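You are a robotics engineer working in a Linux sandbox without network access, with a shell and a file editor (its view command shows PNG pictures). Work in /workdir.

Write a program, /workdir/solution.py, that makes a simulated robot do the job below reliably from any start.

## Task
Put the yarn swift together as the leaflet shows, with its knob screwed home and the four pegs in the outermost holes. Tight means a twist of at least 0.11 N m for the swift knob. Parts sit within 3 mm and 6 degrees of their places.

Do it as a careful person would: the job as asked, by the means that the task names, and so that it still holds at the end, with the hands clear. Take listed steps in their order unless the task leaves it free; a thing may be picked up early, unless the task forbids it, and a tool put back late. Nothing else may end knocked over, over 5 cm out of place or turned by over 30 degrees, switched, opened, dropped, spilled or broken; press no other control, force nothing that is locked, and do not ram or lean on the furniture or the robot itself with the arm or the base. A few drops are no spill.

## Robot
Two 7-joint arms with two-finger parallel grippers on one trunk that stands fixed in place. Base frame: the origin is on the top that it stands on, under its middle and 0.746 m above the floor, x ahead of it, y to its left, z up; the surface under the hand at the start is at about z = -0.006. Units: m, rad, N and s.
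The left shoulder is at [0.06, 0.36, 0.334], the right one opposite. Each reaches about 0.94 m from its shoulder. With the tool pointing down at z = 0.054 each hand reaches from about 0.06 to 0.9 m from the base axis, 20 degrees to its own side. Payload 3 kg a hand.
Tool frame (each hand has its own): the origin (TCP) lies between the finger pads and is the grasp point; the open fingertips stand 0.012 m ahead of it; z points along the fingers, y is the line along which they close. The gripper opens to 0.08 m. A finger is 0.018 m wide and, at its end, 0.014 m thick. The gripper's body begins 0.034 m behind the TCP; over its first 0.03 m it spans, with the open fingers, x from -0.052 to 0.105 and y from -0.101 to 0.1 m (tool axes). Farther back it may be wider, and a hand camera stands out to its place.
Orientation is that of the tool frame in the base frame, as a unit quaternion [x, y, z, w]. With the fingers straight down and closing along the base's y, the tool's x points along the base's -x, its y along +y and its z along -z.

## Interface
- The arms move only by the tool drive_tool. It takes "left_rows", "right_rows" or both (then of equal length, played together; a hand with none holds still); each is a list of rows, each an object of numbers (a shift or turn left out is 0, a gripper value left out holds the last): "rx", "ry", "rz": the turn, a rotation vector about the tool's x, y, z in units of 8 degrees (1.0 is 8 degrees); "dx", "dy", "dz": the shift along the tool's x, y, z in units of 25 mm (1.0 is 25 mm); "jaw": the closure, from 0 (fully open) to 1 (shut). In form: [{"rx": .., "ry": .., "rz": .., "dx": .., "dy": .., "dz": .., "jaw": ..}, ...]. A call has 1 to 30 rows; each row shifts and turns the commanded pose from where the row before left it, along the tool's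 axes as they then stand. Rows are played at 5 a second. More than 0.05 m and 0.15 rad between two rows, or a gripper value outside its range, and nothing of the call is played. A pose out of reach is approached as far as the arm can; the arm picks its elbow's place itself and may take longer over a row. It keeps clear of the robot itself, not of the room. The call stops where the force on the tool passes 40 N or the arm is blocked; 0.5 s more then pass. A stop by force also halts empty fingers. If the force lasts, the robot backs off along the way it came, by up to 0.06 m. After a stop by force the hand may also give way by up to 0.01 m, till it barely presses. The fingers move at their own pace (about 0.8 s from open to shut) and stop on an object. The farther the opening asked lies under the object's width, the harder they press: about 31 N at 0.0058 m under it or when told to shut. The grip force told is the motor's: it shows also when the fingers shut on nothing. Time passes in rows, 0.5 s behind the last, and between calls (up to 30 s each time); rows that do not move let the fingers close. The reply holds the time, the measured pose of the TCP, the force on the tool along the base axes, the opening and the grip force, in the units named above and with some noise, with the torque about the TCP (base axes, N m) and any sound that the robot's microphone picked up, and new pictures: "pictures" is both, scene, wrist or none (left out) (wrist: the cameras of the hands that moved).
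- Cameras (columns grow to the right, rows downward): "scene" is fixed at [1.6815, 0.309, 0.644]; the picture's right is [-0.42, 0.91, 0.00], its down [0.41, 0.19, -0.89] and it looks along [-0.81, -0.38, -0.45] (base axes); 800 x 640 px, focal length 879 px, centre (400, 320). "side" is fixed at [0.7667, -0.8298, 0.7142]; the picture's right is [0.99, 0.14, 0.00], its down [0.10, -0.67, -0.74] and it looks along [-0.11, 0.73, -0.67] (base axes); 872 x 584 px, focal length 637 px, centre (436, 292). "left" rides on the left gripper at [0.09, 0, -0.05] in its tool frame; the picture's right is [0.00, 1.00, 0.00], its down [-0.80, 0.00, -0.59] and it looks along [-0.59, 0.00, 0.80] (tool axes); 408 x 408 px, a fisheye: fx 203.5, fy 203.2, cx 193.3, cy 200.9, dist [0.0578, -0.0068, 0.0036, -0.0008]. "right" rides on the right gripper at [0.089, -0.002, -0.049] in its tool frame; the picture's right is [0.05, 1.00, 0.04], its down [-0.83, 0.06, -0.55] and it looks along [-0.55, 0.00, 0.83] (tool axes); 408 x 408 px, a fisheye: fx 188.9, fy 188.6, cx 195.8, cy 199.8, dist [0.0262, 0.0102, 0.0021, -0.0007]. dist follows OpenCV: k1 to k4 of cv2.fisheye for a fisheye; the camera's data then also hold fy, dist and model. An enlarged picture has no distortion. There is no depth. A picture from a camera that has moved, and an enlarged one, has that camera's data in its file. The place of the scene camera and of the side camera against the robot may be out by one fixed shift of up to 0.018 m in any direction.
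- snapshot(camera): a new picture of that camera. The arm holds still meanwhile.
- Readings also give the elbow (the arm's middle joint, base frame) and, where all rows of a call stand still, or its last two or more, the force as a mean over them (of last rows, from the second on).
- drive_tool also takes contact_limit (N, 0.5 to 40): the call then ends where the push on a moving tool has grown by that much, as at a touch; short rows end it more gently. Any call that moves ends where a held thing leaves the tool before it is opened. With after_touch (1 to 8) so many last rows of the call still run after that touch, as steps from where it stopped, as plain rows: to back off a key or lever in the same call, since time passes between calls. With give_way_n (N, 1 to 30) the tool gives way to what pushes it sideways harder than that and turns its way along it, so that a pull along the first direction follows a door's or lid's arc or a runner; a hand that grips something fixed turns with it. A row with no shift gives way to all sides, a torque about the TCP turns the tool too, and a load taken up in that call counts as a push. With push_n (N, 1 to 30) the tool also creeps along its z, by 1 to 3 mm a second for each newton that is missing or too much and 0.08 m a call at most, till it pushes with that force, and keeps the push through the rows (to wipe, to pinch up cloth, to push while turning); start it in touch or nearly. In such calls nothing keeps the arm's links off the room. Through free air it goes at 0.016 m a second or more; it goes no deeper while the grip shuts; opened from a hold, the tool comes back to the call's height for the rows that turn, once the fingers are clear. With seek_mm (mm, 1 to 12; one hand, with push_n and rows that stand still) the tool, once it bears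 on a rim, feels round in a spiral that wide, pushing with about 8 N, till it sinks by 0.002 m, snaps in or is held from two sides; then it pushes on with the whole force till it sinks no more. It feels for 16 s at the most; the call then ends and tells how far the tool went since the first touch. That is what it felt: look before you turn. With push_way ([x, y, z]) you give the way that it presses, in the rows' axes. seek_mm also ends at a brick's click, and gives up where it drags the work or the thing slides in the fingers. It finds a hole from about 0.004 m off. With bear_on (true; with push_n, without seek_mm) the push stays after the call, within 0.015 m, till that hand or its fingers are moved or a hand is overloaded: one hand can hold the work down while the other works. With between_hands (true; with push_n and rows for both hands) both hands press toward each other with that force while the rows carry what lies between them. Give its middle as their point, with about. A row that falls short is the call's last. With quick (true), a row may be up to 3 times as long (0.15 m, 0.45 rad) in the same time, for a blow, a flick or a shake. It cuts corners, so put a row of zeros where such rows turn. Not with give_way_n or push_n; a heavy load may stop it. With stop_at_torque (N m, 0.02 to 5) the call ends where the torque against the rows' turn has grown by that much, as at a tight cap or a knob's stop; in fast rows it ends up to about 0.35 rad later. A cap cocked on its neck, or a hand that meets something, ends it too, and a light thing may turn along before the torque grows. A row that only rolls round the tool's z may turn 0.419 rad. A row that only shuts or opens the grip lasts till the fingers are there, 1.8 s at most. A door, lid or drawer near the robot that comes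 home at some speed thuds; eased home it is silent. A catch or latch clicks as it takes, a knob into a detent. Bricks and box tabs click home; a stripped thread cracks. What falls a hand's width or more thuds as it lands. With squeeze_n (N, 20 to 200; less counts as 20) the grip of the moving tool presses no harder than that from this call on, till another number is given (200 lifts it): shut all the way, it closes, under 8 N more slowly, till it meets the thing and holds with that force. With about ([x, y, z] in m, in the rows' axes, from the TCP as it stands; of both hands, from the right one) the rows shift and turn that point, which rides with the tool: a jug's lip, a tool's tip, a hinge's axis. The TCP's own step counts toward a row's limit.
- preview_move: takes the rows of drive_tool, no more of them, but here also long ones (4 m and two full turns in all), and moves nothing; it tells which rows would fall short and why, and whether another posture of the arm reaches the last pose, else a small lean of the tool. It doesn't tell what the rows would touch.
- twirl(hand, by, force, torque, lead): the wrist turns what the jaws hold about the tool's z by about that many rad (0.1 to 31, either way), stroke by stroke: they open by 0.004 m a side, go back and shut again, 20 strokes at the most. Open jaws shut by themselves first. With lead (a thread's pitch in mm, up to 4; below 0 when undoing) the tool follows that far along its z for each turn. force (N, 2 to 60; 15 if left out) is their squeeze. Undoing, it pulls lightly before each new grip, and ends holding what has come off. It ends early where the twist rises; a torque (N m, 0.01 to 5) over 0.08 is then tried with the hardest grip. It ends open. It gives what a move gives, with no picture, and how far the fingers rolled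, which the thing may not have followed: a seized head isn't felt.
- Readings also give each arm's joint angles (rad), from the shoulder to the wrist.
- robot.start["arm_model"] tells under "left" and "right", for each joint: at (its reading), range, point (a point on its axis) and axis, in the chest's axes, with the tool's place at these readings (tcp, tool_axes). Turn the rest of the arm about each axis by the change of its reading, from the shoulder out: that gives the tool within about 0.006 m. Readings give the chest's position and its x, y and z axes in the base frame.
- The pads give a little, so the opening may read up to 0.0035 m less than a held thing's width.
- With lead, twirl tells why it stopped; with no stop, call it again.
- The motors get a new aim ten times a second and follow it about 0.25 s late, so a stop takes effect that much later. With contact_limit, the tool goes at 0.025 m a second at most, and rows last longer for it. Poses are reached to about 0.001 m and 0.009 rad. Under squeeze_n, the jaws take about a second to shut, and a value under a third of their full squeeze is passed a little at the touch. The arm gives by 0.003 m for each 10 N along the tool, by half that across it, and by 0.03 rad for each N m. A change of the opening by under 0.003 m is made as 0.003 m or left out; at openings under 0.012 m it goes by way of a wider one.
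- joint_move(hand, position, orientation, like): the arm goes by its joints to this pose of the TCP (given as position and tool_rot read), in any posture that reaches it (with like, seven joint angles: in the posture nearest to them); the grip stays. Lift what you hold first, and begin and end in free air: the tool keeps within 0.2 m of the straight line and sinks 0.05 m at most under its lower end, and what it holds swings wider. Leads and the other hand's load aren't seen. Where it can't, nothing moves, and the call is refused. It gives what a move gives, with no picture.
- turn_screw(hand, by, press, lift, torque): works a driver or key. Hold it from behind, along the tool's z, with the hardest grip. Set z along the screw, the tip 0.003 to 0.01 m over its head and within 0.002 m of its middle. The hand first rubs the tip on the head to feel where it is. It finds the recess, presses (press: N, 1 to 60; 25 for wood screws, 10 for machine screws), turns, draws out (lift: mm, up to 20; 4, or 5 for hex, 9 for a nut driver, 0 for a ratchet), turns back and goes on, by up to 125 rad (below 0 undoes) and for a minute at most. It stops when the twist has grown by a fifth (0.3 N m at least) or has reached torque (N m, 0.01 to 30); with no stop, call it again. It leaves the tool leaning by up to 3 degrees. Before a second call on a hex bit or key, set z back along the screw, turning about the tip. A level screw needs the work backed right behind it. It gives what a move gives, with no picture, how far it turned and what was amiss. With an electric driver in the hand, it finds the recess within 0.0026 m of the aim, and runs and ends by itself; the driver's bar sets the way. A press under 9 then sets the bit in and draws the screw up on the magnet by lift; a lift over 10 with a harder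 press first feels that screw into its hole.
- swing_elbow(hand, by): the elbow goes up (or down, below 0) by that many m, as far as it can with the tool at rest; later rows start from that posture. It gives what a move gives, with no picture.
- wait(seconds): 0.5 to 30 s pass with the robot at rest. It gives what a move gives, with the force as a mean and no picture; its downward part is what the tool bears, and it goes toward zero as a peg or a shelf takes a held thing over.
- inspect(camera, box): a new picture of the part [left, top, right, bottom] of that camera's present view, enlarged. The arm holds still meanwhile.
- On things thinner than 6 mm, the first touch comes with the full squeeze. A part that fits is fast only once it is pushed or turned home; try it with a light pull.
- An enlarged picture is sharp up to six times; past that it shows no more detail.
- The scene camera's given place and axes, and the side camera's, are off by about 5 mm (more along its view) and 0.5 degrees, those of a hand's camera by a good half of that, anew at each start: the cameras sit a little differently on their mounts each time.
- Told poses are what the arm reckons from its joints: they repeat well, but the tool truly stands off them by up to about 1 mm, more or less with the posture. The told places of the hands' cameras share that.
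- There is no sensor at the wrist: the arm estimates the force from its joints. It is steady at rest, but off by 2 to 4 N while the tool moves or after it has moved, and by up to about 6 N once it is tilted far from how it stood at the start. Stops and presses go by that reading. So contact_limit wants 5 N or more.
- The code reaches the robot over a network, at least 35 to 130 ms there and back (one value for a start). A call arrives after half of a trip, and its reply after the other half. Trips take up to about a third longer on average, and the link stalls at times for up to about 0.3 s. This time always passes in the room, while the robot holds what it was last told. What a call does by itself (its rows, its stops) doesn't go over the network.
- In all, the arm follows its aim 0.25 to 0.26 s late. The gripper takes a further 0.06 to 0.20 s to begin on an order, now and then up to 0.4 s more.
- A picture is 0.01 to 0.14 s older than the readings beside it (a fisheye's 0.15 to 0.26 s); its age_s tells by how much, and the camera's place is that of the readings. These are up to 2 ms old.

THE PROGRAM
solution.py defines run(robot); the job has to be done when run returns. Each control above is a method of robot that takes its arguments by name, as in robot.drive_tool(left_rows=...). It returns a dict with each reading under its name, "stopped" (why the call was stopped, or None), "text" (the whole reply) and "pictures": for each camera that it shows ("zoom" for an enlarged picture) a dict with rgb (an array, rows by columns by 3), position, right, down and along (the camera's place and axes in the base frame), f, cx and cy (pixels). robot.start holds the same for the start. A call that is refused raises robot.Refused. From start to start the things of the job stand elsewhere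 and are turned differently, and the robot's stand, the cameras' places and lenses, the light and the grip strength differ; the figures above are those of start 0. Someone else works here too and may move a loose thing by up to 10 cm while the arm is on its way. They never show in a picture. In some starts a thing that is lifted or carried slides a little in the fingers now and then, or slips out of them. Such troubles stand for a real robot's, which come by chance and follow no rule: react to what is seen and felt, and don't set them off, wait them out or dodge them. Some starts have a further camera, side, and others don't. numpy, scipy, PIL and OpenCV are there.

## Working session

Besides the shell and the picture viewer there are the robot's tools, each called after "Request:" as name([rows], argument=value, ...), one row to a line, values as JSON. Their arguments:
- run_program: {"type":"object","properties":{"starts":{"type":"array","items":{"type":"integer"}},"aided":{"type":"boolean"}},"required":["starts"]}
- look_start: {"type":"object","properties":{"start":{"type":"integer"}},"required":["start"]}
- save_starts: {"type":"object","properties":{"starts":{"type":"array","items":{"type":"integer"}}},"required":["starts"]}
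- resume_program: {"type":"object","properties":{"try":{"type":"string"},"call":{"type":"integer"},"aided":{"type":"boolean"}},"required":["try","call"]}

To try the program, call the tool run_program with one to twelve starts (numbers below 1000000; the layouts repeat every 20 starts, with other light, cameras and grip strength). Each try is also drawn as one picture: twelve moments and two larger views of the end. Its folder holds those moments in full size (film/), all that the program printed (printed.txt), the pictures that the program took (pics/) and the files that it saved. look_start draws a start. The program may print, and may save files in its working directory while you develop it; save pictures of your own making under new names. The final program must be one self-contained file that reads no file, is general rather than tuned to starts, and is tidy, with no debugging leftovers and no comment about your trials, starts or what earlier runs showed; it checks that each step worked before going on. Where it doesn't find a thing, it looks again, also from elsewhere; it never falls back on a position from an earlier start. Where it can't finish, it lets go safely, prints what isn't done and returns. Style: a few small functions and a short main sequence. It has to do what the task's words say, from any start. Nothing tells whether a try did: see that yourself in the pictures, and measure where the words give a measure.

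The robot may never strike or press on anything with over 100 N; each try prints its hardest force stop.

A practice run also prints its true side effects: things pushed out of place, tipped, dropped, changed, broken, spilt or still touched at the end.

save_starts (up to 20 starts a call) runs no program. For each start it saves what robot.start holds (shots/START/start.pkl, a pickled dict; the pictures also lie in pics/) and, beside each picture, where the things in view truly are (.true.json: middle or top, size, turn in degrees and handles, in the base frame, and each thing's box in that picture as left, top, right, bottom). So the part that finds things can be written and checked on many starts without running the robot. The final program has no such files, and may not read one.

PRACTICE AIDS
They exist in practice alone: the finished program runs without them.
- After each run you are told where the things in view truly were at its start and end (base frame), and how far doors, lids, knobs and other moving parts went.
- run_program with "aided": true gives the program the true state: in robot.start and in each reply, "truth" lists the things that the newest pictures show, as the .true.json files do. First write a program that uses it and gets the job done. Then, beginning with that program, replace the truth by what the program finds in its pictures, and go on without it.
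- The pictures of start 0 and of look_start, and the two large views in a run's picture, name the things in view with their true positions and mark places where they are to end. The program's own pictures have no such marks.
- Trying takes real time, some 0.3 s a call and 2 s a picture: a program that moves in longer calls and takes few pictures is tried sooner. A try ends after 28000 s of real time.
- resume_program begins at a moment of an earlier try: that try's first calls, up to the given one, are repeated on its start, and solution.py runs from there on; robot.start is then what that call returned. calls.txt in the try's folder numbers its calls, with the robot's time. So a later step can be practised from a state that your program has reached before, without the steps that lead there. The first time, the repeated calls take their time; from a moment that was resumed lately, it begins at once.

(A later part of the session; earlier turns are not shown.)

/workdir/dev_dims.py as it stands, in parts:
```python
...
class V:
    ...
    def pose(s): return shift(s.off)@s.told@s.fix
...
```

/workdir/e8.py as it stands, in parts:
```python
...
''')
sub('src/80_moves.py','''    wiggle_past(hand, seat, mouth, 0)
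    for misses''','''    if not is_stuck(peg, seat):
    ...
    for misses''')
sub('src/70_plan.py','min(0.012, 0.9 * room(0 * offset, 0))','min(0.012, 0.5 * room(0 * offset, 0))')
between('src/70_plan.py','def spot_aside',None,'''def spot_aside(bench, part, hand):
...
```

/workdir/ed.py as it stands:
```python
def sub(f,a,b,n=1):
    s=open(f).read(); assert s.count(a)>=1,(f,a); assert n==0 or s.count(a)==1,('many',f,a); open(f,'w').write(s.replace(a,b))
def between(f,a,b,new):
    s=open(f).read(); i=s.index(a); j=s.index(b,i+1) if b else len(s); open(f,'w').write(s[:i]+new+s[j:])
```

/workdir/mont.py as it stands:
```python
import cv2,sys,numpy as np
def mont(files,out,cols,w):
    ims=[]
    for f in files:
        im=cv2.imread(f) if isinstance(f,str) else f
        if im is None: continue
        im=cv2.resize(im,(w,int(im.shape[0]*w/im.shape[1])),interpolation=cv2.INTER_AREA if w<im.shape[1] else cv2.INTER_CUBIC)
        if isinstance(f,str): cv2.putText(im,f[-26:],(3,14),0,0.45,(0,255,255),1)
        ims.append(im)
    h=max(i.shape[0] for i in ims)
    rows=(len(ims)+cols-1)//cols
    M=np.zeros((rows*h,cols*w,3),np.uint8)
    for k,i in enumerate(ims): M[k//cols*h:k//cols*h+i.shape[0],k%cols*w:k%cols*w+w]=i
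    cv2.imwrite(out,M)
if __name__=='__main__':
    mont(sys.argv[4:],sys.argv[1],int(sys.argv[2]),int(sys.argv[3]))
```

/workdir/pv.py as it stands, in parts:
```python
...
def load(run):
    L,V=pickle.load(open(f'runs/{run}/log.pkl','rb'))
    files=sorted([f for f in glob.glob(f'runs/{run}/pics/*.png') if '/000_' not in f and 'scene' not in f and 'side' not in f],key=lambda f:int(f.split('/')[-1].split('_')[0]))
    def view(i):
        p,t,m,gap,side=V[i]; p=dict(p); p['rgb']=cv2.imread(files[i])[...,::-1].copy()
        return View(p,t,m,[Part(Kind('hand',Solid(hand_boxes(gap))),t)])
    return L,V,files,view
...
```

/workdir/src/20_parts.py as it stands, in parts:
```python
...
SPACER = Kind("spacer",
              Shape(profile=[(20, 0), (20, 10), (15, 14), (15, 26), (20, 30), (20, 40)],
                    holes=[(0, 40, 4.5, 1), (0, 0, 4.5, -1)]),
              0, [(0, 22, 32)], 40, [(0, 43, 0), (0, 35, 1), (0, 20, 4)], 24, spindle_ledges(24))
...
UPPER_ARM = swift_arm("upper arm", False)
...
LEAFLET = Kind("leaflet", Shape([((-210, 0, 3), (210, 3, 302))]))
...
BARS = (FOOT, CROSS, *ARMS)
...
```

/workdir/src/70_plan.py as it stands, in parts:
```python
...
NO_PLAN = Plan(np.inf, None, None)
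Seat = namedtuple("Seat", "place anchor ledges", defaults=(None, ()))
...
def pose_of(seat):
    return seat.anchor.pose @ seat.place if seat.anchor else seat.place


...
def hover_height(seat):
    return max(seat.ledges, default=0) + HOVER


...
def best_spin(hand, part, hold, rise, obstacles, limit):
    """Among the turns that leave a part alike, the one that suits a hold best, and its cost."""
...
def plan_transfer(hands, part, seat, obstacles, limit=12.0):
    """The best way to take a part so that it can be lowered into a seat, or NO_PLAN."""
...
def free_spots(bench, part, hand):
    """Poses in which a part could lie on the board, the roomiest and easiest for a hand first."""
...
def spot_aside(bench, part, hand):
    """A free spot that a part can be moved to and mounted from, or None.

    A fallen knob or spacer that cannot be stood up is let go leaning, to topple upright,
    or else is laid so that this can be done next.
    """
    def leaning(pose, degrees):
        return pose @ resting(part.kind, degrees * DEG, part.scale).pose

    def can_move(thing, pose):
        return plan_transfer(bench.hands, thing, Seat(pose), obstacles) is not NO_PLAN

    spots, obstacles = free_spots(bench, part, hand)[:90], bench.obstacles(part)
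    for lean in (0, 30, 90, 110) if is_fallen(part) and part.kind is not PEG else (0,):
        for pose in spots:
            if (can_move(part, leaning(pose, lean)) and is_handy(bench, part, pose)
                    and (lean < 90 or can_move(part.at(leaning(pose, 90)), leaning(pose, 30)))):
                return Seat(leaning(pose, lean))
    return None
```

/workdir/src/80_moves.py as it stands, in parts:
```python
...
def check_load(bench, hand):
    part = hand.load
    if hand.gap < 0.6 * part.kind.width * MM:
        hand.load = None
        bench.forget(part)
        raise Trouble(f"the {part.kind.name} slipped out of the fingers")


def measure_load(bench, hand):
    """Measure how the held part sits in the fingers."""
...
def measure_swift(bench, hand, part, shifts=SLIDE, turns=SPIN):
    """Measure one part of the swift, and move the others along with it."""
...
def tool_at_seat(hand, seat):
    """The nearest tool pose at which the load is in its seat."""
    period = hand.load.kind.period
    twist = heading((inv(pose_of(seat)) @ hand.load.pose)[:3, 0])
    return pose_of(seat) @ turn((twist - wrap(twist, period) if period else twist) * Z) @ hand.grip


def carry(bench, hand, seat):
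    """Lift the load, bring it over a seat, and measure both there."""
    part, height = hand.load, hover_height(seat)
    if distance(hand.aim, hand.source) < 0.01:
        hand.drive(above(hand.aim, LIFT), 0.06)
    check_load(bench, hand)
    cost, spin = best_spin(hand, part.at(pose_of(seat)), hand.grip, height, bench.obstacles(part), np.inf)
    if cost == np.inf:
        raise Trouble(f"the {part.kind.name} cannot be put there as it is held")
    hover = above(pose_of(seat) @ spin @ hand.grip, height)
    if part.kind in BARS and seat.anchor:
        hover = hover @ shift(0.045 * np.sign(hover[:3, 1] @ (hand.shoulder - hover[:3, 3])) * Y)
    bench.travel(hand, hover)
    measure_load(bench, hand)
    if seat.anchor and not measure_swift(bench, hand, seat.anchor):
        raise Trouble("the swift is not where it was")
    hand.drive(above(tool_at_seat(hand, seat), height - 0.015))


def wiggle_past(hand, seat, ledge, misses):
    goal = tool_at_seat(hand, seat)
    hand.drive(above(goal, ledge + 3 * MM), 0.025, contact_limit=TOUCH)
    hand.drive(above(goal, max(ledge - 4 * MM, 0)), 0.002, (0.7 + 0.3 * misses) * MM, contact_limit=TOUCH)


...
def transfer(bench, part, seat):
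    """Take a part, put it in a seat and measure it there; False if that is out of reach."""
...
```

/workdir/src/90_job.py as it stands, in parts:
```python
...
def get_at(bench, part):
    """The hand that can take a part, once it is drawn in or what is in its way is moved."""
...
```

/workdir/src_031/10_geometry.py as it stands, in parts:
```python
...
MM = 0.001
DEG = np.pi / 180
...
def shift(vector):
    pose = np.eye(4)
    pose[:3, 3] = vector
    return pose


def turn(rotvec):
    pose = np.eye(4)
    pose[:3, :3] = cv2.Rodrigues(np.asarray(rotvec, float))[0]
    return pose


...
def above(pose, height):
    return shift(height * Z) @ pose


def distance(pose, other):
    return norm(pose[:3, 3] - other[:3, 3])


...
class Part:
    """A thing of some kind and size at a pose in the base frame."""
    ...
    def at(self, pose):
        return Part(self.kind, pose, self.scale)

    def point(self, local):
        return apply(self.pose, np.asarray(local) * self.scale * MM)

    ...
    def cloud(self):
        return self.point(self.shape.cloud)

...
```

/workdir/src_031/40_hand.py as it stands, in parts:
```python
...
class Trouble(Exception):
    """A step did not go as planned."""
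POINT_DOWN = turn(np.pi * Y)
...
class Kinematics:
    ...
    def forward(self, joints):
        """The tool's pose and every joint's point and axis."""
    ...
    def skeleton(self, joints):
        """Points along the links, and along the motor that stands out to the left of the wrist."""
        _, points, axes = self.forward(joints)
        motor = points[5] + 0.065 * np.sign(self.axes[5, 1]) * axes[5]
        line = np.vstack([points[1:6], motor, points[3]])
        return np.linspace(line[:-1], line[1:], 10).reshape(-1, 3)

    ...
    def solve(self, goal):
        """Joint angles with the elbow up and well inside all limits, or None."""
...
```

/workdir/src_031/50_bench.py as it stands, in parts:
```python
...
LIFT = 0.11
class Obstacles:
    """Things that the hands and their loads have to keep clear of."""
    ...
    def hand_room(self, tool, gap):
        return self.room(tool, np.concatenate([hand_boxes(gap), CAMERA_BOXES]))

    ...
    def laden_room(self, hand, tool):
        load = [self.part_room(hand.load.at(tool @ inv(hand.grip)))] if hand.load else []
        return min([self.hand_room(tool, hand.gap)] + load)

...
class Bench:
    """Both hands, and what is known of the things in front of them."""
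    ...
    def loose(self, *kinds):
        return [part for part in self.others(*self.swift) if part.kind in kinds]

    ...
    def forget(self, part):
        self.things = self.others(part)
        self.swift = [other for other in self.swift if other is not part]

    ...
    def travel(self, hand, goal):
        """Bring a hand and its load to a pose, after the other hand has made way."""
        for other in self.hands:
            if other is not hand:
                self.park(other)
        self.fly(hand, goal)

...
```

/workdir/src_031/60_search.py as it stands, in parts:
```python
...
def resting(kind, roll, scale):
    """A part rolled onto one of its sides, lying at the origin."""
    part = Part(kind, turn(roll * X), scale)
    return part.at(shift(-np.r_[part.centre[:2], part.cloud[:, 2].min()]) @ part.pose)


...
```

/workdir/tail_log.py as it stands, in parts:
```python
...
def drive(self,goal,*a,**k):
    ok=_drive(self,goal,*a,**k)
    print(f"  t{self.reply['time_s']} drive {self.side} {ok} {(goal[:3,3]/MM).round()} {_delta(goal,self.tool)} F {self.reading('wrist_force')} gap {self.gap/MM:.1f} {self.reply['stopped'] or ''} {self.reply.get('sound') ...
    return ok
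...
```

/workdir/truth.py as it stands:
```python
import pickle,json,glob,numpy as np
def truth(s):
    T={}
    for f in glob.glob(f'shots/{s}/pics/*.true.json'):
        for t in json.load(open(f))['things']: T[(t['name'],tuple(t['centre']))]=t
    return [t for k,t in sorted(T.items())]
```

```bash
cd /workdir && n=$(grep -n '#14 measure' runs/037_start132/printed.txt | cut -d: -f1); sed -n "$((n-12)),$((n+3))p" runs/037_start132/printed.txt | cut -c1-200; grep -n -B4 -e '#16 measure' -e '#18 measure' runs/037_start132/printed.txt | cut -c1-200; cat pv.py; python pv.py 037_start132 v/a1.png 3 420 14 16 18
```

```text
  t609.6 jump right [ 536. -401.   89.] yaw 49 lean 0 gap 79.6 dq 0.03
  #11 measure True 0.97 lower arm [ 568.5 -365.8    4.4] tilt [-0.1 -0. ] yaw -130.8 d [ 1.44 -0.42  0.51] r [ 0.02 -0.04  0.01]
<< approach right 2.0 [48. -0. 15.] pitch 0 cpu 0.6
  t612.3 gap 41.6 -> 41.7 grip 0.0 F [ 0.3  0.6 -1.4] 
  t613.0 drive right True [ 537. -402.   69.] d [-0.14 -0.47  0.14] r [-0.1   0.21 -0.01] F [-1.5 -1.   1.1] gap 41.7  
  t615.8 drive right True [ 537. -402.   19.] d [ 0.36 -0.27 -0.16] r [-0.1   0.21 -0.01] F [-1.   0.4  1.7] gap 41.7  
  #12 measure True 0.86 lower arm [ 568.5 -365.7    4.7] tilt [-0.  -0.2] yaw -130.8 d [-0.01  0.08  0.41] r [ 0.17 -0.02  0.04]
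  t618.3 gap 0.0 -> 28.1 grip 39.4 F [-1.1  1.1  1.4] 
  t620.9 drive right True [ 537. -402.  129.] d [-0.95 -0.14  0.21] r [-0.16  0.33 -0.01] F [-0.7  0.2 -2.1] gap 28.1  
  t621.9 jump right [ 537. -402.  170.] yaw 49 lean 0 gap 28.1 dq 0.04
  t623.6 jump right [ 547. -128.  150.] yaw 49 lean 0 gap 28.1 dq 0.02
  #13 measure True 0.87 lower arm [578.6 -92.  135.8] tilt [-0.3 -0.4] yaw -131.0 d [-0.03  0.19  0.38] r [ 0.38 -0.18  0.08]
  #14 measure False 0.00 spindle foot [ 612.4 -121.7    3.8] tilt [ 0.1 -0.1] yaw 48.9 d [0. 0. 0.] r [ 0. -0.  0.]
Looking again, as the swift is not where it was.
  t628.8 drive right True [ 547. -128.  260.] d [-0.92 -0.36  0.62] r [-0.14 -0.07  0.05] F [ 0.  -1.8 -3.1] gap 28.1  
TRUTH cross foot [0.612, -0.122, 0.016] -41.0 0
205-<< approach right 0.0 [47.  0. 15.] pitch 0 cpu 0.0
206-  t670.3 jump left [370. 540. 380.] yaw -0 lean 0 gap 80.1 dq 0.00
207-  t672.8 jump right [ 548. -128.  150.] yaw 49 lean 0 gap 28.1 dq 0.02
208-  #15 measure True 0.84 lower arm [578.4 -92.4 133.5] tilt [1.9 1.6] yaw -131.3 d [ 0.15 -0.27 -2.35] r [-1.74  1.7  -0.15]
209:  #16 measure False 0.00 spindle foot [ 612.4 -121.7    3.8] tilt [ 0.1 -0.1] yaw 48.9 d [0. 0. 0.] r [ 0. -0.  0.]
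--
253-<< approach right 0.0 [48.  0. 16.] pitch 2 cpu 0.0
254-  t718.8 jump left [370. 540. 380.] yaw -0 lean 0 gap 80.1 dq 0.01
255-  t721.9 jump right [ 547. -128.  151.] yaw 49 lean 2 gap 28.1 dq 0.02
256-  #17 measure True 0.88 lower arm [579.1 -92.2 135.4] tilt [-0.1 -0.1] yaw -131.3 d [0.24 0.2  0.65] r [ 0.04 -0.19 -0.08]
257:  #18 measure True 0.82 spindle foot [ 613.2 -121.5    3.9] tilt [ 0.1 -0.1] yaw 48.9 d [0.82 0.17 0.03] r [-0.  0. -0.]
"""pv.py run out cols w measure-numbers... : pictures of logged measures with the fitted model drawn"""
import sys,glob,pickle
from lib import *
def load(run):
    L,V=pickle.load(open(f'runs/{run}/log.pkl','rb'))
    files=sorted([f for f in glob.glob(f'runs/{run}/pics/*.png') if '/000_' not in f and 'scene' not in f and 'side' not in f],key=lambda f:int(f.split('/')[-1].split('_')[0]))
    def view(i):
        p,t,m,gap,side=V[i]; p=dict(p); p['rgb']=cv2.imread(files[i])[...,::-1].copy()
        return View(p,t,m,[Part(Kind('hand',Solid(hand_boxes(gap))),t)])
    return L,V,files,view
ALL={k.name:k for k in (*STACK,PEG,RACK,BOARD,LEAFLET)}
if __name__=='__main__':
    L,V,files,view=load(sys.argv[1]); print(len(V),len(files)); ims=[]
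    for a in sys.argv[5:]:
        raw=a.endswith('r'); e=L[int(a.rstrip('r'))]
        for i in e['views']:
            v=view(i); im=draw([] if raw else [Part(ALL[e['kind']],e['after'],e['scale'])],v)
            cv2.putText(im,f"#{a} {files[i].split('/')[-1]}",(5,30),0,1,(0,255,255),2); ims.append(im)
    mont(ims,sys.argv[2],int(sys.argv[3]),int(sys.argv[4]))
274 276
```

```bash
cd /workdir && sed -i 's/    def view(i):/    files=files[len(files)-len(V):]\n    def view(i):/' pv.py && python pv.py 037_start132 v/a1.png 3 420 14 16 18
```

```text
274 274
```

View /workdir/v/a1.png

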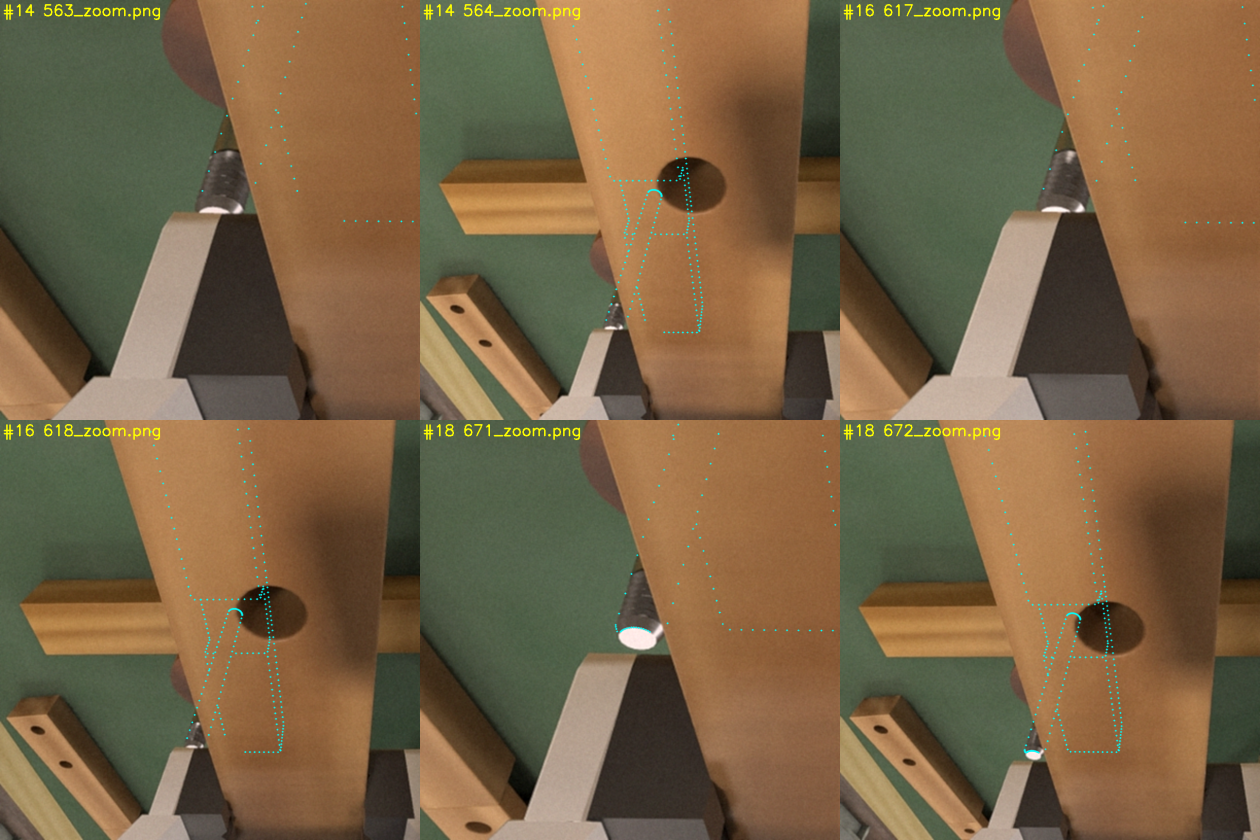

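```bash
cd /workdir && cat > e9.py <<'EOF'
from ed import *
between('src/80_moves.py','def carry','def wiggle_past','''def sight_seat(bench, hand, seat, hover):
    """Measure the load and the swift from a pose near the seat where one does not hide the other."""
    inward = np.sign(hover[:3, 1] @ (hand.shoulder - hover[:3, 3])) * Y
    obstacles = bench.obstacles(hand.load)
    for aside in (55, 85, -55) if hand.load.kind in BARS and seat.anchor else (0, 35, -35):
        tool = hover @ shift(aside * MM * inward)
        if not aside or hand.arm.solve(tool) is not None and obstacles.laden_room(hand, tool) > 5 * MM:
            bench.travel(hand, tool)
            measure_load(bench, hand)
            if not seat.anchor or measure_swift(bench, hand, seat.anchor):
                return
    raise Trouble("the swift is not where it was")


def carry(bench, hand, seat):
    """Lift the load, and bring it over a seat by what the camera sees of both."""
    part, height = hand.load, hover_height(seat)
    if distance(hand.aim, hand.source) < 0.01:
        hand.drive(above(hand.aim, LIFT), 0.06)
    check_load(bench, hand)
    cost, spin = best_spin(hand, part.at(pose_of(seat)), hand.grip, height, bench.obstacles(part), np.inf)
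    if cost == np.inf:
        raise Trouble(f"the {part.kind.name} cannot be put there as it is held")
    sight_seat(bench, hand, seat, above(pose_of(seat) @ spin @ hand.grip, height))
    hand.drive(above(tool_at_seat(hand, seat), height - 0.015))


''')
sub('src/70_plan.py','(lean < 90 or can_move','(lean != 90 or can_move')
EOF
python e9.py && cat > tail_top.py <<'EOF'
_done=set()
def mount_next(bench,_f=mount_next):
    if bench.due is UPPER_ARM: raise RuntimeError('enough')
    if bench.due is SPACER and not _done:
        _done.add(1); part=bench.loose(SPACER)[0]; hand=get_at(bench,part); ob=bench.obstacles(part)
        rg=np.random.default_rng(int(part.pose[0,3]*1e6)); spots=free_spots(bench,part,hand)
        for _ in range(300):
            seat=Seat(spots[rg.integers(len(spots))]@turn(rg.uniform(0,6.3)*Z)@resting(SPACER,rg.choice([60,75])*DEG,part.scale).pose)
            if plan_transfer(bench.hands,part,seat,ob) is not NO_PLAN:
                transfer(bench,part,seat); bench.forget(part); raise Trouble('TEST')
    return _f(bench)
EOF
python build.py tail_log.py tail_dev.py tail_top.py
```

```text
1963 lines
```

Request:
run_program(starts=[140,142,144,146,148], aided=true)

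```text
start 140: the program ran to its end; ended at 500 s after 371 calls; force stops 0; side effects: none; picture: runs/038_start140/film.png
truly, at the start (base frame, m): cross foot middle [0.447, -0.185, 0.013], turned -129.0 degrees; turned spacer middle [0.733, -0.275, 0.021], turned -34.0 degrees; swift arm middle [0.564, -0.368, 0.01], turned -124.0 degrees; swift arm middle [0.863, -0.031, 0.01], turned -132.0 degrees; nylon ring middle [0.545, -0.32, 0.005], turned 88.0 degrees; skein peg middle [0.692, 0.08, 0.051], turned -75.0 degrees; skein peg middle [0.721, 0.113, 0.051], turned -178.0 degrees; skein peg middle [0.734, 0.168, 0.049], turned 22.0 degrees; skein peg middle [0.777, 0.18, 0.051], turned 50.0 degrees; swift knob middle [0.846, -0.138, 0.013], turned 166.0 degrees; teal t-shirt middle [0.47, 0.511, 0.021], its own corners (two of the hem, then the upper outer ends) [[0.506, 0.457, -0.005], [0.541, 0.542, -0.005], [0.535, 0.582, -0.005], [0.451, 0.42, -0.005]], the middle of its top edge [0.408, 0.592, -0.005], 20% lying open; spindle foot middle [0.627, -0.119, 0.051], turned 50.0 degrees; green project board middle [0.653, -0.141, 0.006], turned 50.0 degrees
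truly, at the end (base frame, m): cross foot middle [0.626, -0.118, 0.013], turned -40.0 degrees; turned spacer middle [0.627, -0.118, 0.044], turned 61.0 degrees; swift arm middle [0.628, -0.118, 0.072], turned -130.0 degrees; swift arm middle [0.863, -0.031, 0.01], turned -132.0 degrees; nylon ring middle [0.545, -0.32, 0.005], turned 88.0 degrees; skein peg middle [0.692, 0.08, 0.051], turned -75.0 degrees; skein peg middle [0.721, 0.113, 0.051], turned -178.0 degrees; skein peg middle [0.734, 0.168, 0.049], turned 22.0 degrees; skein peg middle [0.777, 0.18, 0.051], turned 50.0 degrees; swift knob middle [0.471, -0.355, 0.013], turned 35.0 degrees; spindle foot middle [0.627, -0.118, 0.051], turned 50.0 degrees; green project board middle [0.653, -0.141, 0.006], turned 50.0 degrees; yarn swift leaflet middle [0.38, 0.079, 0.126], turned 58.0 degrees; teal t-shirt middle [0.47, 0.511, 0.021], its own corners (two of the hem, then the upper outer ends) [[0.506, 0.457, -0.005], [0.541, 0.542, -0.005], [0.535, 0.582, -0.005], [0.451, 0.42, -0.005]], the middle of its top edge [0.408, 0.592, -0.005], 20% lying open

start 142: the program ran to its end; ended at 576 s after 416 calls; force stops 0; side effects: none; picture: runs/038_start142/film.png
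truly, at the start (base frame, m): cross foot middle [0.375, -0.224, 0.018], turned -155.0 degrees; turned spacer middle [0.704, -0.281, 0.027], turned 148.0 degrees; swift arm middle [0.542, -0.37, 0.017], turned 42.0 degrees; swift arm middle [0.86, -0.04, 0.017], turned 55.0 degrees; nylon ring middle [0.42, -0.385, 0.012], turned 129.0 degrees; skein peg middle [0.66, 0.085, 0.056], turned -150.0 degrees; skein peg middle [0.705, 0.101, 0.058], turned -151.0 degrees; skein peg middle [0.732, 0.136, 0.058], turned 30.0 degrees; skein peg middle [0.759, 0.171, 0.058], turned 7.0 degrees; swift knob middle [0.745, -0.03, 0.019], turned -53.0 degrees; yarn swift leaflet middle [0.285, -0.009, 0.133], turned 56.0 degrees; spindle foot middle [0.623, -0.137, 0.057], turned 53.0 degrees; green project board middle [0.65, -0.157, 0.013], turned 53.0 degrees
truly, at the end (base frame, m): cross foot middle [0.623, -0.137, 0.02], turned -37.0 degrees; turned spacer middle [0.623, -0.137, 0.051], turned 154.0 degrees; swift arm middle [0.623, -0.137, 0.079], turned 53.0 degrees; swift arm middle [0.86, -0.04, 0.017], turned 55.0 degrees; nylon ring middle [0.42, -0.385, 0.012], turned 129.0 degrees; skein peg middle [0.66, 0.085, 0.056], turned -150.0 degrees; skein peg middle [0.705, 0.101, 0.058], turned -151.0 degrees; skein peg middle [0.732, 0.136, 0.058], turned 30.0 degrees; skein peg middle [0.759, 0.171, 0.058], turned 7.0 degrees; swift knob middle [0.543, -0.48, 0.019], turned 38.0 degrees; spindle foot middle [0.623, -0.137, 0.057], turned 53.0 degrees; green project board middle [0.65, -0.157, 0.013], turned 53.0 degrees; teal t-shirt middle [0.434, 0.484, 0.028], its own corners (two of the hem, then the upper outer ends) [[0.473, 0.432, 0.002], [0.503, 0.519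, 0.002], [0.495, 0.558, 0.001], [0.42, 0.392, 0.001]], the middle of its top edge [0.367, 0.561, 0.002], 20% lying open; yarn swift leaflet middle [0.285, -0.009, 0.133], turned 56.0 degrees

start 144: the program ran to its end; ended at 602 s after 490 calls; force stops 0; side effects: none; picture: runs/038_start144/film.png
truly, at the start (base frame, m): cross foot middle [0.489, -0.16, 0.011], turned -105.0 degrees; turned spacer middle [0.737, -0.284, 0.015], turned -97.0 degrees; swift arm middle [0.479, -0.361, 0.008], turned -164.0 degrees; swift arm middle [0.843, 0.042, 0.008], turned -109.0 degrees; nylon ring middle [0.704, -0.35, -0.004], turned 124.0 degrees; skein peg middle [0.661, 0.14, 0.049], turned 146.0 degrees; skein peg middle [0.662, 0.188, 0.047], turned -46.0 degrees; skein peg middle [0.705, 0.214, 0.049], turned -74.0 degrees; skein peg middle [0.727, 0.251, 0.049], turned 60.0 degrees; swift knob middle [0.699, 0.104, 0.011], turned 173.0 degrees; spindle foot middle [0.63, -0.064, 0.048], turned 60.0 degrees; yarn swift leaflet middle [0.311, 0.077, 0.125], turned 76.0 degrees; green project board middle [0.659, -0.081, 0.004], turned 60.0 degrees
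truly, at the end (base frame, m): cross foot middle [0.632, -0.062, 0.011], turned -30.0 degrees; turned spacer middle [0.632, -0.063, 0.042], turned 105.0 degrees; swift arm middle [0.633, -0.062, 0.07], turned -120.0 degrees; swift arm middle [0.843, 0.042, 0.008], turned -109.0 degrees; nylon ring middle [0.704, -0.35, -0.004], turned 124.0 degrees; skein peg middle [0.661, 0.14, 0.049], turned 146.0 degrees; skein peg middle [0.662, 0.188, 0.047], turned -46.0 degrees; skein peg middle [0.705, 0.214, 0.049], turned -74.0 degrees; skein peg middle [0.727, 0.251, 0.049], turned 60.0 degrees; swift knob middle [0.645, -0.214, 0.011], turned -136.0 degrees; spindle foot middle [0.632, -0.062, 0.048], turned 60.0 degrees; green project board middle [0.659, -0.081, 0.004], turned 60.0 degrees; teal t-shirt middle [0.37, 0.531, 0.02], its own corners (two of the hem, then the upper outer ends) [[0.415, 0.483, -0.006], [0.434, 0.573, -0.006], [0.422, 0.612, -0.007], [0.366, 0.438, -0.007]], the middle of its top edge [0.294, 0.6, -0.006], 20% lying open; yarn swift leaflet middle [0.301, 0.076, 0.125], turned 74.0 degrees

start 146: the program ran to its end; ended at 368 s after 303 calls; force stops 0; side effects: none; picture: runs/038_start146/film.png
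truly, at the start (base frame, m): cross foot middle [0.428, -0.229, 0.011], turned -146.0 degrees; turned spacer middle [0.448, -0.483, 0.019], turned -96.0 degrees; swift arm middle [0.685, -0.37, 0.008], turned -127.0 degrees; swift arm middle [0.868, -0.079, 0.008], turned -123.0 degrees; nylon ring middle [0.423, -0.427, 0.003], turned 166.0 degrees; skein peg middle [0.698, 0.036, 0.049], turned -38.0 degrees; skein peg middle [0.726, 0.069, 0.049], turned 70.0 degrees; skein peg middle [0.754, 0.103, 0.049], turned -129.0 degrees; skein peg middle [0.782, 0.136, 0.049], turned 28.0 degrees; swift knob middle [0.773, -0.048, 0.01], turned -50.0 degrees; yarn swift leaflet middle [0.307, -0.01, 0.124], turned 61.0 degrees; spindle foot middle [0.632, -0.163, 0.049], turned 50.0 degrees; green project board middle [0.658, -0.185, 0.004], turned 50.0 degrees
truly, at the end (base frame, m): cross foot middle [0.632, -0.163, 0.011], turned -40.0 degrees; turned spacer middle [0.632, -0.164, 0.042], turned 69.0 degrees; swift arm middle [0.631, -0.163, 0.07], turned -130.0 degrees; swift arm middle [0.868, -0.079, 0.008], turned -123.0 degrees; nylon ring middle [0.423, -0.427, 0.003], turned 166.0 degrees; skein peg middle [0.698, 0.036, 0.049], turned -38.0 degrees; skein peg middle [0.726, 0.069, 0.049], turned 70.0 degrees; skein peg middle [0.754, 0.103, 0.049], turned -129.0 degrees; skein peg middle [0.782, 0.136, 0.049], turned 28.0 degrees; swift knob middle [0.524, -0.388, 0.01], turned 155.0 degrees; spindle foot middle [0.632, -0.164, 0.049], turned 50.0 degrees; green project board middle [0.658, -0.185, 0.004], turned 50.0 degrees; yarn swift leaflet middle [0.307, -0.01, 0.124], turned 61.0 degrees; teal t-shirt middle [0.475, 0.466, 0.019], its own corners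 (two of the hem, then the upper outer ends) [[0.511, 0.412, -0.007], [0.545, 0.497, -0.007], [0.539, 0.538, -0.007], [0.455, 0.375, -0.007]], the middle of its top edge [0.412, 0.547, -0.007], 20% lying open
truly, parts that move: pink mailer right inner wall turns from 90 (shut) to 0 (open) degrees: 0 at the start, 0 to 0 on the way, 0 at the end

start 148: the program ran to its end; ended at 411 s after 313 calls; force stops 0; side effects: none; picture: runs/038_start148/film.png
truly, at the start (base frame, m): cross foot middle [0.332, -0.103, 0.012], turned 23.0 degrees; turned spacer middle [0.307, -0.31, 0.02], turned -101.0 degrees; swift arm middle [0.644, -0.207, 0.009], turned -127.0 degrees; swift arm middle [0.776, 0.043, 0.009], turned -136.0 degrees; nylon ring middle [0.508, -0.275, 0.004], turned 47.0 degrees; skein peg middle [0.604, 0.155, 0.051], turned -77.0 degrees; skein peg middle [0.616, 0.209, 0.049], turned 148.0 degrees; skein peg middle [0.662, 0.223, 0.051], turned -139.0 degrees; skein peg middle [0.666, 0.265, 0.049], turned 152.0 degrees; swift knob middle [0.726, 0.082, 0.012], turned 147.0 degrees; yarn swift leaflet middle [0.301, 0.182, 0.125], turned 44.0 degrees; spindle foot middle [0.537, -0.046, 0.05], turned 50.0 degrees; green project board middle [0.563, -0.068, 0.005], turned 50.0 degrees
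truly, at the end (base frame, m): cross foot middle [0.537, -0.047, 0.012], turned 140.0 degrees; turned spacer middle [0.537, -0.048, 0.044], turned -174.0 degrees; swift arm middle [0.537, -0.047, 0.072], turned -131.0 degrees; swift arm middle [0.776, 0.043, 0.009], turned -136.0 degrees; nylon ring middle [0.508, -0.275, 0.004], turned 47.0 degrees; skein peg middle [0.604, 0.155, 0.051], turned -77.0 degrees; skein peg middle [0.616, 0.209, 0.049], turned 148.0 degrees; skein peg middle [0.662, 0.223, 0.051], turned -139.0 degrees; skein peg middle [0.666, 0.265, 0.049], turned 152.0 degrees; swift knob middle [0.726, 0.082, 0.012], turned 147.0 degrees; spindle foot middle [0.537, -0.047, 0.05], turned 50.0 degrees; green project board middle [0.563, -0.068, 0.005], turned 50.0 degrees; yarn swift leaflet middle [0.301, 0.182, 0.125], turned 44.0 degrees; teal t-shirt middle [0.383, 0.584, 0.02], its own corners (two of the hem, then the upper outer ends) [[0.419, 0.53, -0.006], [0.454, 0.615, -0.006], [0.448, 0.655, -0.007], [0.363, 0.493, -0.007]], the middle of its top edge [0.321, 0.665, -0.006], 20% lying open; pink mailer left front ear middle [0.427, -0.072, -0.281], turned to -0.0 degrees (shut 90.0, open 0.0); pink mailer front wall middle [0.513, 0.012, -0.281], turned to -0.0 degrees (shut 90.0, open 0.0)
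truly, parts that move: pink mailer left front ear turns from 90 (shut) to 0 (open) degrees: -0 at the start, -0 to -0 on the way, -0 at the end; pink mailer front wall turns from 90 (shut) to 0 (open) degrees: -0 at the start, -0 to -0 on the way, -0 at the end; pink mailer right front ear turns from 90 (shut) to 0 (open) degrees: -0 at the start, -0 to -0 on the way, -0 at the end
```

```bash
cd /workdir && for d in runs/038_start*; do echo == $d; grep -e 'Looking' -e '<< spot' -e 'transfer.* spacer' -e 'measure False' -e 'miss [1-9]' -e '<< find_fallen' -e '<< approach' $d/printed.txt | grep -v '^>>' | cut -c1-120 | tail -n +2 | head -24; done
```

```text
== runs/038_start140
<< approach right 1.8 [ 0.  0. 17.] pitch 15 cpu 0.4
<< approach left 2.2 [68. -0. 18.] pitch 0 cpu 0.8
<< approach right 2.3 [ 0.  0. 42.] pitch 30 cpu 1.0
<< transfer True spacer [ 472.8 -269.3   20.3] tilt [22.4 52.7] yaw -22.9 off [ 1.5 -0.7  5.6] cpu 1.6
Looking again, as TEST.
<< find_fallen spacer [ 488.2 -233.1   19.7] tilt [-22.3 -52.8] yaw -22.9 cpu 7.4
<< approach NO_PLAN cpu 1.2
<< transfer False spacer [ 488.2 -233.1   20.4] tilt [-22.3 -52.8] yaw -22.9 off [177.2 -31.6  -3.6] cpu 1.2
<< spot_aside [ 411. -252.    1.] cpu 3.4
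<< approach right 2.8 [ 0.  0. 42.] pitch 75 cpu 0.5
<< transfer True spacer [ 410.6 -252.4    1.2] tilt [-0.3  0.6] yaw -25.4 off [-0.1 -0.3  0.3] cpu 1.0
<< approach left 2.6 [ 0.  0. 42.] pitch 0 cpu 2.5
<< transfer True spacer [ 627.2 -118.6   23.9] tilt [-0.1  0. ] yaw -10.2 off [-0.5  0.3  0. ] cpu 3.9
<< approach right 2.1 [-49.   0.  15.] pitch 0 cpu 0.5
  #39 measure False 0.00 spindle foot [ 628.  -118.1    0.6] tilt [-0. -0.] yaw -130.2 d [0. 0. 0.] r [-0.  0.  0.]
  ledge 25 miss 1
== runs/038_start142
<< approach right 1.4 [ 0.  0. 18.] pitch 0 cpu 0.6
<< approach left 2.1 [-68.   0.  19.] pitch 0 cpu 0.7
<< approach right 6.0 [ 0.  0. 42.] pitch 60 cpu 1.6
  #18 measure False 0.46 spacer [710.7  -2.6  22. ] tilt [ 39.1 -29.1] yaw -34.6 d [ 4.54  0.72 -4.79] r [ -8.49 -14.32 
Looking again, as the spacer did not stay where it was put.
<< find_fallen spacer [711.2  -3.8  25.7] tilt [ 47.6 -31.9] yaw 56.2 cpu 6.7
<< approach NO_PLAN cpu 0.8
<< transfer False spacer [711.2  -3.8  26.9] tilt [ 47.6 -31.9] yaw 56.2 off [-159.9  -10.    -3.5] cpu 0.8
<< spot_aside [ 510. -154.    7.] cpu 3.6
  #20 measure False 0.11 spacer [700.8  -8.   40.6] tilt [ 48.6 -30.4] yaw 58.0 d [-10.33  -4.12  13.68] r [-0.2  -0.3  
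Looking again, as the spacer is not where it was.
<< find_fallen spacer [815.   31.8  25.5] tilt [-54.3 -18.3] yaw -71.4 cpu 7.0
<< approach NO_PLAN cpu 0.2
<< transfer False spacer [815.   31.8  26.9] tilt [-54.3 -18.3] yaw -71.4 off [-250.8   51.5   -3.3] cpu 0.2
<< spot_aside [ 438. -240.   17.] cpu 27.3
<< approach right 7.4 [ 0.  0. 20.] pitch 75 cpu 0.5
<< transfer True spacer [ 441.8 -230.1   10.5] tilt [ -3.8 -18. ] yaw 6.8 off [  2.    5.7 -10.9] cpu 1.0
<< approach left 2.7 [ 0.  0. 42.] pitch 15 cpu 2.5
<< transfer True spacer [ 622.9 -137.1   30.9] tilt [0. 0.] yaw 83.0 off [-0.   0.2  0.1] cpu 4.0
<< approach right 1.7 [-49.   0.  15.] pitch 15 cpu 0.5
  #41 measure False 0.00 spindle foot [ 622.7 -137.4    7.3] tilt [0.2 0. ] yaw -127.1 d [0. 0. 0.] r [ 0. -0.  0.]
  ledge 25 miss 1
== runs/038_start144
<< approach right 3.0 [ 0.  0. 17.] pitch 15 cpu 0.4
<< approach left 2.3 [67. -0. 18.] pitch 0 cpu 0.8
  ledge 74 miss 1
  ledge 11 miss 1
  ledge 11 miss 2
<< approach right 2.7 [ 0.  0. 41.] pitch 30 cpu 1.1
  #24 measure False 0.27 spacer [ 465.1 -190.9   15.4] tilt [-39.6  -7.1] yaw -148.2 d [-11.19   3.    -0.66] r [-3.13 1
Looking again, as the spacer did not stay where it was put.
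<< find_fallen spacer [ 466.2 -190.9   17.6] tilt [-56.3 -10.5] yaw -79.4 cpu 7.0
<< approach NO_PLAN cpu 1.2
<< transfer False spacer [ 466.2 -190.9   18.3] tilt [-56.3 -10.5] yaw -79.4 off [195.2 -77.9  -4. ] cpu 1.2
<< spot_aside [ 460. -197.   -1.] cpu 3.7
<< approach left 2.0 [ 0.  0. 41.] pitch 75 cpu 0.5
Looking again, as the fingers met something beside the spacer.
<< approach NO_PLAN cpu 1.2
<< transfer False spacer [ 467.  -190.7   18.4] tilt [-56.3 -10.6] yaw -79.4 off [194.7 -77.4  -4. ] cpu 1.2
<< spot_aside [ 460. -197.   -1.] cpu 3.8
<< approach left 3.0 [-0.  0. 41.] pitch 75 cpu 0.5
Looking again, as the fingers met something beside the spacer.
<< approach NO_PLAN cpu 1.1
<< transfer False spacer [ 467.3 -190.8   18.4] tilt [-56.3 -10.6] yaw -79.4 off [194.7 -77.1  -3.9] cpu 1.1
<< spot_aside [ 460. -197.   -1.] cpu 5.3
<< approach left 4.0 [ 0.  0. 41.] pitch 75 cpu 0.5
<< transfer True spacer [ 459.5 -196.2    0.2] tilt [-0.1 -0.2] yaw -30.4 off [-0.5 -0.6  1. ] cpu 1.0
== runs/038_start146
<< approach right 1.7 [ 0.  0. 18.] pitch 15 cpu 0.5
<< approach left 2.2 [-68.   0.  18.] pitch 0 cpu 0.7
<< approach right 1.8 [ 0.  0. 42.] pitch 15 cpu 0.8
  #16 measure False 0.18 spacer [ 446.9 -479.3    5.4] tilt [-6.4 -7.3] yaw 50.1 d [-0.5   2.39  6.7 ] r [ 7.28 -6.46 -0
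Looking again, as the spacer is not where it was.
<< approach right 2.8 [ 0.  0. 42.] pitch 15 cpu 1.6
<< transfer True spacer [ 630.6 -163.2   21.9] tilt [0.2 0. ] yaw -160.4 off [ 0.1 -0.1 -0.3] cpu 2.8
<< approach right 1.6 [31.  0. 15.] pitch 0 cpu 0.5
== runs/038_start148
<< approach right 2.8 [ 0.  0. 42.] pitch 30 cpu 1.3
<< transfer True spacer [ 551.6 -152.5   19.5] tilt [  6.4 -56.9] yaw -173.6 off [-0.7 -0.8  4.7] cpu 1.8
Looking again, as TEST.
<< find_fallen spacer [ 552.6 -153.    18.8] tilt [  6.4 -56.9] yaw 6.4 cpu 6.7
<< approach right 7.2 [ 0.  0. 42.] pitch 45 cpu 1.2
<< transfer True spacer [537.5 -47.2  23.5] tilt [-0.1  0.1] yaw -175.4 off [-0.2 -0.2 -0.2] cpu 2.8
<< approach right 1.7 [-49.   0.  15.] pitch 0 cpu 0.6
```

```bash
cd /workdir && for r in 028 031 036 038; do echo $r $(ls -d runs/${r}_start* | wc -l) $(cat runs/${r}_start*/printed.txt | grep 'miss 1' | awk '{print $2}' | sort -n | tr '\n' ' '); done; grep -B5 'fingers met something' runs/038_start144/printed.txt | cut -c1-260; grep -B12 -A5 'ledge 25 miss 1' runs/038_start140/printed.txt | cut -c1-220
```

```text
028 12 0 0 9 12 17 17 18 18 23 24
031 12 7 9 9 9 12 15 16 16 16 16 36 74 76
036 2 17
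038 5 11 25 25 74
  #26 measure True 0.89 spacer [ 467.  -190.7   17.9] tilt [-56.3 -10.6] yaw -79.4 d [ 0.77  0.17 -0.46] r [ 0.01 -0.07  0.06]
<< approach left 2.0 [ 0.  0. 41.] pitch 75 cpu 0.5
  t363.4 gap 51.3 -> 51.0 grip 0.0 F [ 0.1  0.7 -0.3] 
  t364.2 drive left True [ 427. -198.   68.] d [0.57 0.11 0.49] r [-0.01 -0.05  0.01] F [-1.1  0.6  0.9] gap 51.0  
  t366.1 drive left False [ 427. -198.   18.] d [ 0.77 -0.39 25.49] r [-0.01 -0.05  0.01] F [-1.5  0.3  1.1] gap 51.0 stopped in row 7 (left hand): the arm was blocked; the commanded pose is now the measured one 
Looking again, as the fingers met something beside the spacer.
--
  #27 measure True 0.90 spacer [ 467.3 -190.8   17.9] tilt [-56.3 -10.6] yaw -79.4 d [ 0.29 -0.12 -0.46] r [ 0.01 -0.03 -0.02]
<< approach left 3.0 [-0.  0. 41.] pitch 75 cpu 0.5
  t416.4 gap 51.3 -> 51.0 grip 0.0 F [-0.5 -0.1 -0.7] 
  t417.2 drive left True [ 427. -198.   68.] d [0.59 0.03 0.49] r [ 0.02 -0.09 -0.2 ] F [-1.   0.7  0.6] gap 51.0  
  t419.1 drive left False [ 427. -198.   18.] d [ 0.29  0.13 21.49] r [ 0.02 -0.09 -0.2 ] F [-1.4  0.2 -0.2] gap 51.0 stopped in row 7 (left hand): the arm was blocked; the commanded pose is now the measured one 
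Looking again, as the fingers met something beside the spacer.
  t463.8 drive right True [ 597. -155.  134.] d [-0.1  -0.51  0.16] r [ 0.05  0.01 -0.14] F [-1.4 -0.2 -2.3] gap 28.8  
  ledge 36 miss 0
  t465.2 drive right True [ 597. -155.  117.] d [ 0.2  -0.51 -0.04] r [ 0.05  0.01 -0.14] F [-1.8 -0.4 -3.1] gap 28.8  
  t469.5 drive right True [ 597. -155.  110.] d [-0.   -0.21 -0.24] r [ 0.05  0.01 -0.14] F [-2.7 -0.1 -2. ] gap 28.8  
  #37 measure True 0.89 lower arm [ 628.  -118.6   95.4] tilt [-0.1 -0.1] yaw 49.7 d [-0.01 -0.15  0.49] r [-0.01 -0.07  0.1 ]
  ledge 25 miss 0
  t471.9 drive right True [ 597. -156.  105.] d [-0.3  -0.1  -0.05] r [ 0.07  0.04 -0.15] F [-2.5 -1.  -1.9] gap 28.8  
  t474.2 drive right False [ 597. -156.   98.] d [-0.1   0.1   4.95] r [ 0.12 -0.07  0.01] F [-2.7 -1.4 -0.1] gap 28.8 stopped in row 8 (right hand): the force on the tool changed by as much as was asked; the commanded p
  #38 measure True 0.87 lower arm [ 627.8 -118.3   89. ] tilt [-0.3 -0.3] yaw 49.8 d [-0.16 -0.25  0.31] r [-0.06 -0.03 -0.02]
  t476.6 drive right True [ 596. -155.  107.] d [-0.2  0.2 -1.3] r [-0.05  0.1  -0.05] F [-2.8 -0.5 -1.7] gap 28.8  
  #39 measure False 0.00 spindle foot [ 628.  -118.1    0.6] tilt [-0. -0.] yaw -130.2 d [0. 0. 0.] r [-0.  0.  0.]
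  t479.1 drive right True [ 597. -155.  106.] d [-0.31  0.29 -0.67] r [ 0.1  -0.02 -0.05] F [-2.8 -0.4 -2. ] gap 28.8  
  ledge 25 miss 1
  t479.9 drive right True [ 597. -155.  105.] d [-0.41  0.29 -0.66] r [ 0.1  -0.02 -0.05] F [-2.8 -0.4 -1.8] gap 28.8  
  t484.1 drive right True [ 597. -155.   98.] d [-0.11  0.19 -0.86] r [ 0.1  -0.02 -0.05] F [-2.  -0.7 -0.7] gap 28.8  
  #40 measure True 0.86 lower arm [ 627.9 -118.2   82.8] tilt [-0.1 -0.1] yaw 49.7 d [ 0.11 -0.28  0.33] r [ 0.   -0.09 -0.03]
  ledge 0 miss 0
  t487.1 drive right True [ 596. -155.   81.] d [-0.19  0.17 -0.8 ] r [ 0.1   0.06 -0.07] F [-2.8 -0.6 -1.4] gap 28.8  
```

```bash
cd /workdir && grep -e '<< find_leaflet' -e 'TRUTH yarn' -e 'Looking' runs/038_start144/printed.txt | cut -c1-150; grep -B9 -m1 'fingers met something' runs/038_start144/printed.txt | grep jump; ls runs/038_start144/film; awk '$2>360 && $2<375' runs/038_start144/calls.txt | tr '\n' ';'; ls runs/038_start144/pics | grep scene.png
```

```text
<< find_leaflet 0.84 leaflet [406.5  54.2  -7.5] tilt [-27.8   7. ] yaw 76.0 cpu 1.8
Looking again, as the spacer did not stay where it was put.
TRUTH yarn swift leaflet [0.311, 0.077, 0.125] 76.0 0
Looking again, as the fingers met something beside the spacer.
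TRUTH yarn swift leaflet [0.309, 0.076, 0.125] 76.0 0
Looking again, as the fingers met something beside the spacer.
TRUTH yarn swift leaflet [0.307, 0.076, 0.125] 75.0 0
TRUTH yarn swift leaflet [0.301, 0.076, 0.125] 74.0 0
  t357.1 jump right [ 370. -540.  380.] yaw -0 lean 0 gap 79.9 dq 0.00
  t360.9 jump left [ 426. -198.   88.] yaw 11 lean 15 gap 79.9 dq 0.01
00_0s.png
01_17s.png
02_51s.png
03_87s.png
04_136s.png
05_177s.png
06_225s.png
07_279s.png
08_330s.png
09_425s.png
10_531s.png
11_602s.png
290 360.9 s joint_move;291 362.0 s wait;292 362.1 s inspect;293 363.4 s drive_tool;294 364.2 s drive_tool;295 366.1 s drive_tool;296 367.1 s wait;297 368.2 s wait;298 369.1 s drive_tool;299 371.7 s drive_tool;300 371.8 s snapshot;000_scene.png
010_scene.png
267_scene.png
332_scene.png
383_scene.png
530_scene.png
```

```bash
cd /workdir && cat > t22.py <<'EOF'
from lib import *
class R: pass
r=R(); r.start=pickle.load(open('shots/4/start.pkl','rb')); b=Bench(r); h=b.hands[1]
leaf=Part(LEAFLET,shift([0.4065,0.0542,-0.0075])@turn(76*DEG*Z)@turn(-30*DEG*X))
print(leaf.centre, leaf.point(np.array([[-210,0,302],[210,0,302],[-210,0,0]])))
ob=Obstacles(b.board,[leaf])
for z in (0.088,0.068,0.043,0.018):
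  for sg in (1,-1):
    tool=shift([0.427,-0.198,z])@turn(11*DEG*Z)@turn(sg*15*DEG*Y)@POINT_DOWN
    j=h.arm.solve(tool); S=h.arm.skeleton(j); d,i=ob.tree.query(S); k=d.argmin()
    print(z,sg,j.round(2),round(d.min(),3),'seg',k%6,'frac',k//6/9,S[k].round(3),ob.cloud[i[k]].round(3),round(ob.hand_room(tool,0.05),3))
print(h.arm.forward(j)[1].round(3))
EOF
python t22.py; python - <<'EOF'
import cv2
from mont import mont
ims=[cv2.imread(f'/workdir/runs/038_start144/pics/{n}_scene.png')[40:400,100:550] for n in (332,383)]
mont(ims,'/workdir/v/a2.png',2,600)
EOF
```

```text
[0.3312545  0.07296081 0.12381887] [[ 0.20918175 -0.1130319   0.25403967]
 [ 0.31078894  0.29449231  0.25403967]
 [ 0.3556964  -0.1495621  -0.0075    ]]
0.088 1 [0.94 0.74 0.   1.61 0.3  0.93 0.94] 0.168 seg 2 frac 0.6666666666666666 [ 0.351 -0.039  0.372] [ 0.236 -0.007  0.254] 0.06
0.088 -1 [ 1.02  0.66  0.    1.8  -0.42  0.63  1.55] 0.13 seg 2 frac 0.7777777777777778 [ 0.32  -0.064  0.342] [ 0.227 -0.042  0.254] 0.06
0.068 1 [0.94 0.77 0.   1.61 0.3  0.9  0.93] 0.157 seg 2 frac 0.5555555555555556 [ 0.331 -0.012  0.38 ] [0.24  0.011 0.254] 0.06
0.068 -1 [ 1.02  0.7   0.    1.79 -0.44  0.61  1.57] 0.121 seg 2 frac 0.7777777777777778 [ 0.322 -0.065  0.324] [ 0.227 -0.042  0.254] 0.056
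0.043 1 [0.94 0.82 0.   1.59 0.31 0.87 0.91] 0.143 seg 2 frac 0.5555555555555556 [ 0.332 -0.015  0.36 ] [0.24  0.009 0.254] 0.06
0.043 -1 [ 1.01  0.75  0.    1.77 -0.46  0.58  1.59] 0.11 seg 2 frac 0.6666666666666666 [ 0.308 -0.039  0.331] [ 0.231 -0.024  0.254] 0.046
0.018 1 [0.94 0.87 0.   1.57 0.32 0.84 0.9 ] 0.13 seg 2 frac 0.5555555555555556 [ 0.334 -0.018  0.339] [0.24  0.009 0.254] 0.055
0.018 -1 [ 1.01  0.81  0.    1.74 -0.48  0.55  1.61] 0.099 seg 2 frac 0.6666666666666666 [ 0.311 -0.041  0.31 ] [ 0.231 -0.024  0.254] 0.034
[[ 0.06   0.36   0.334]
 [ 0.06   0.36   0.334]
 [ 0.181  0.166  0.552]
 [ 0.211  0.118  0.492]
 [ 0.361 -0.121  0.219]
 [ 0.361 -0.121  0.219]
 [ 0.402 -0.203  0.115]]
```

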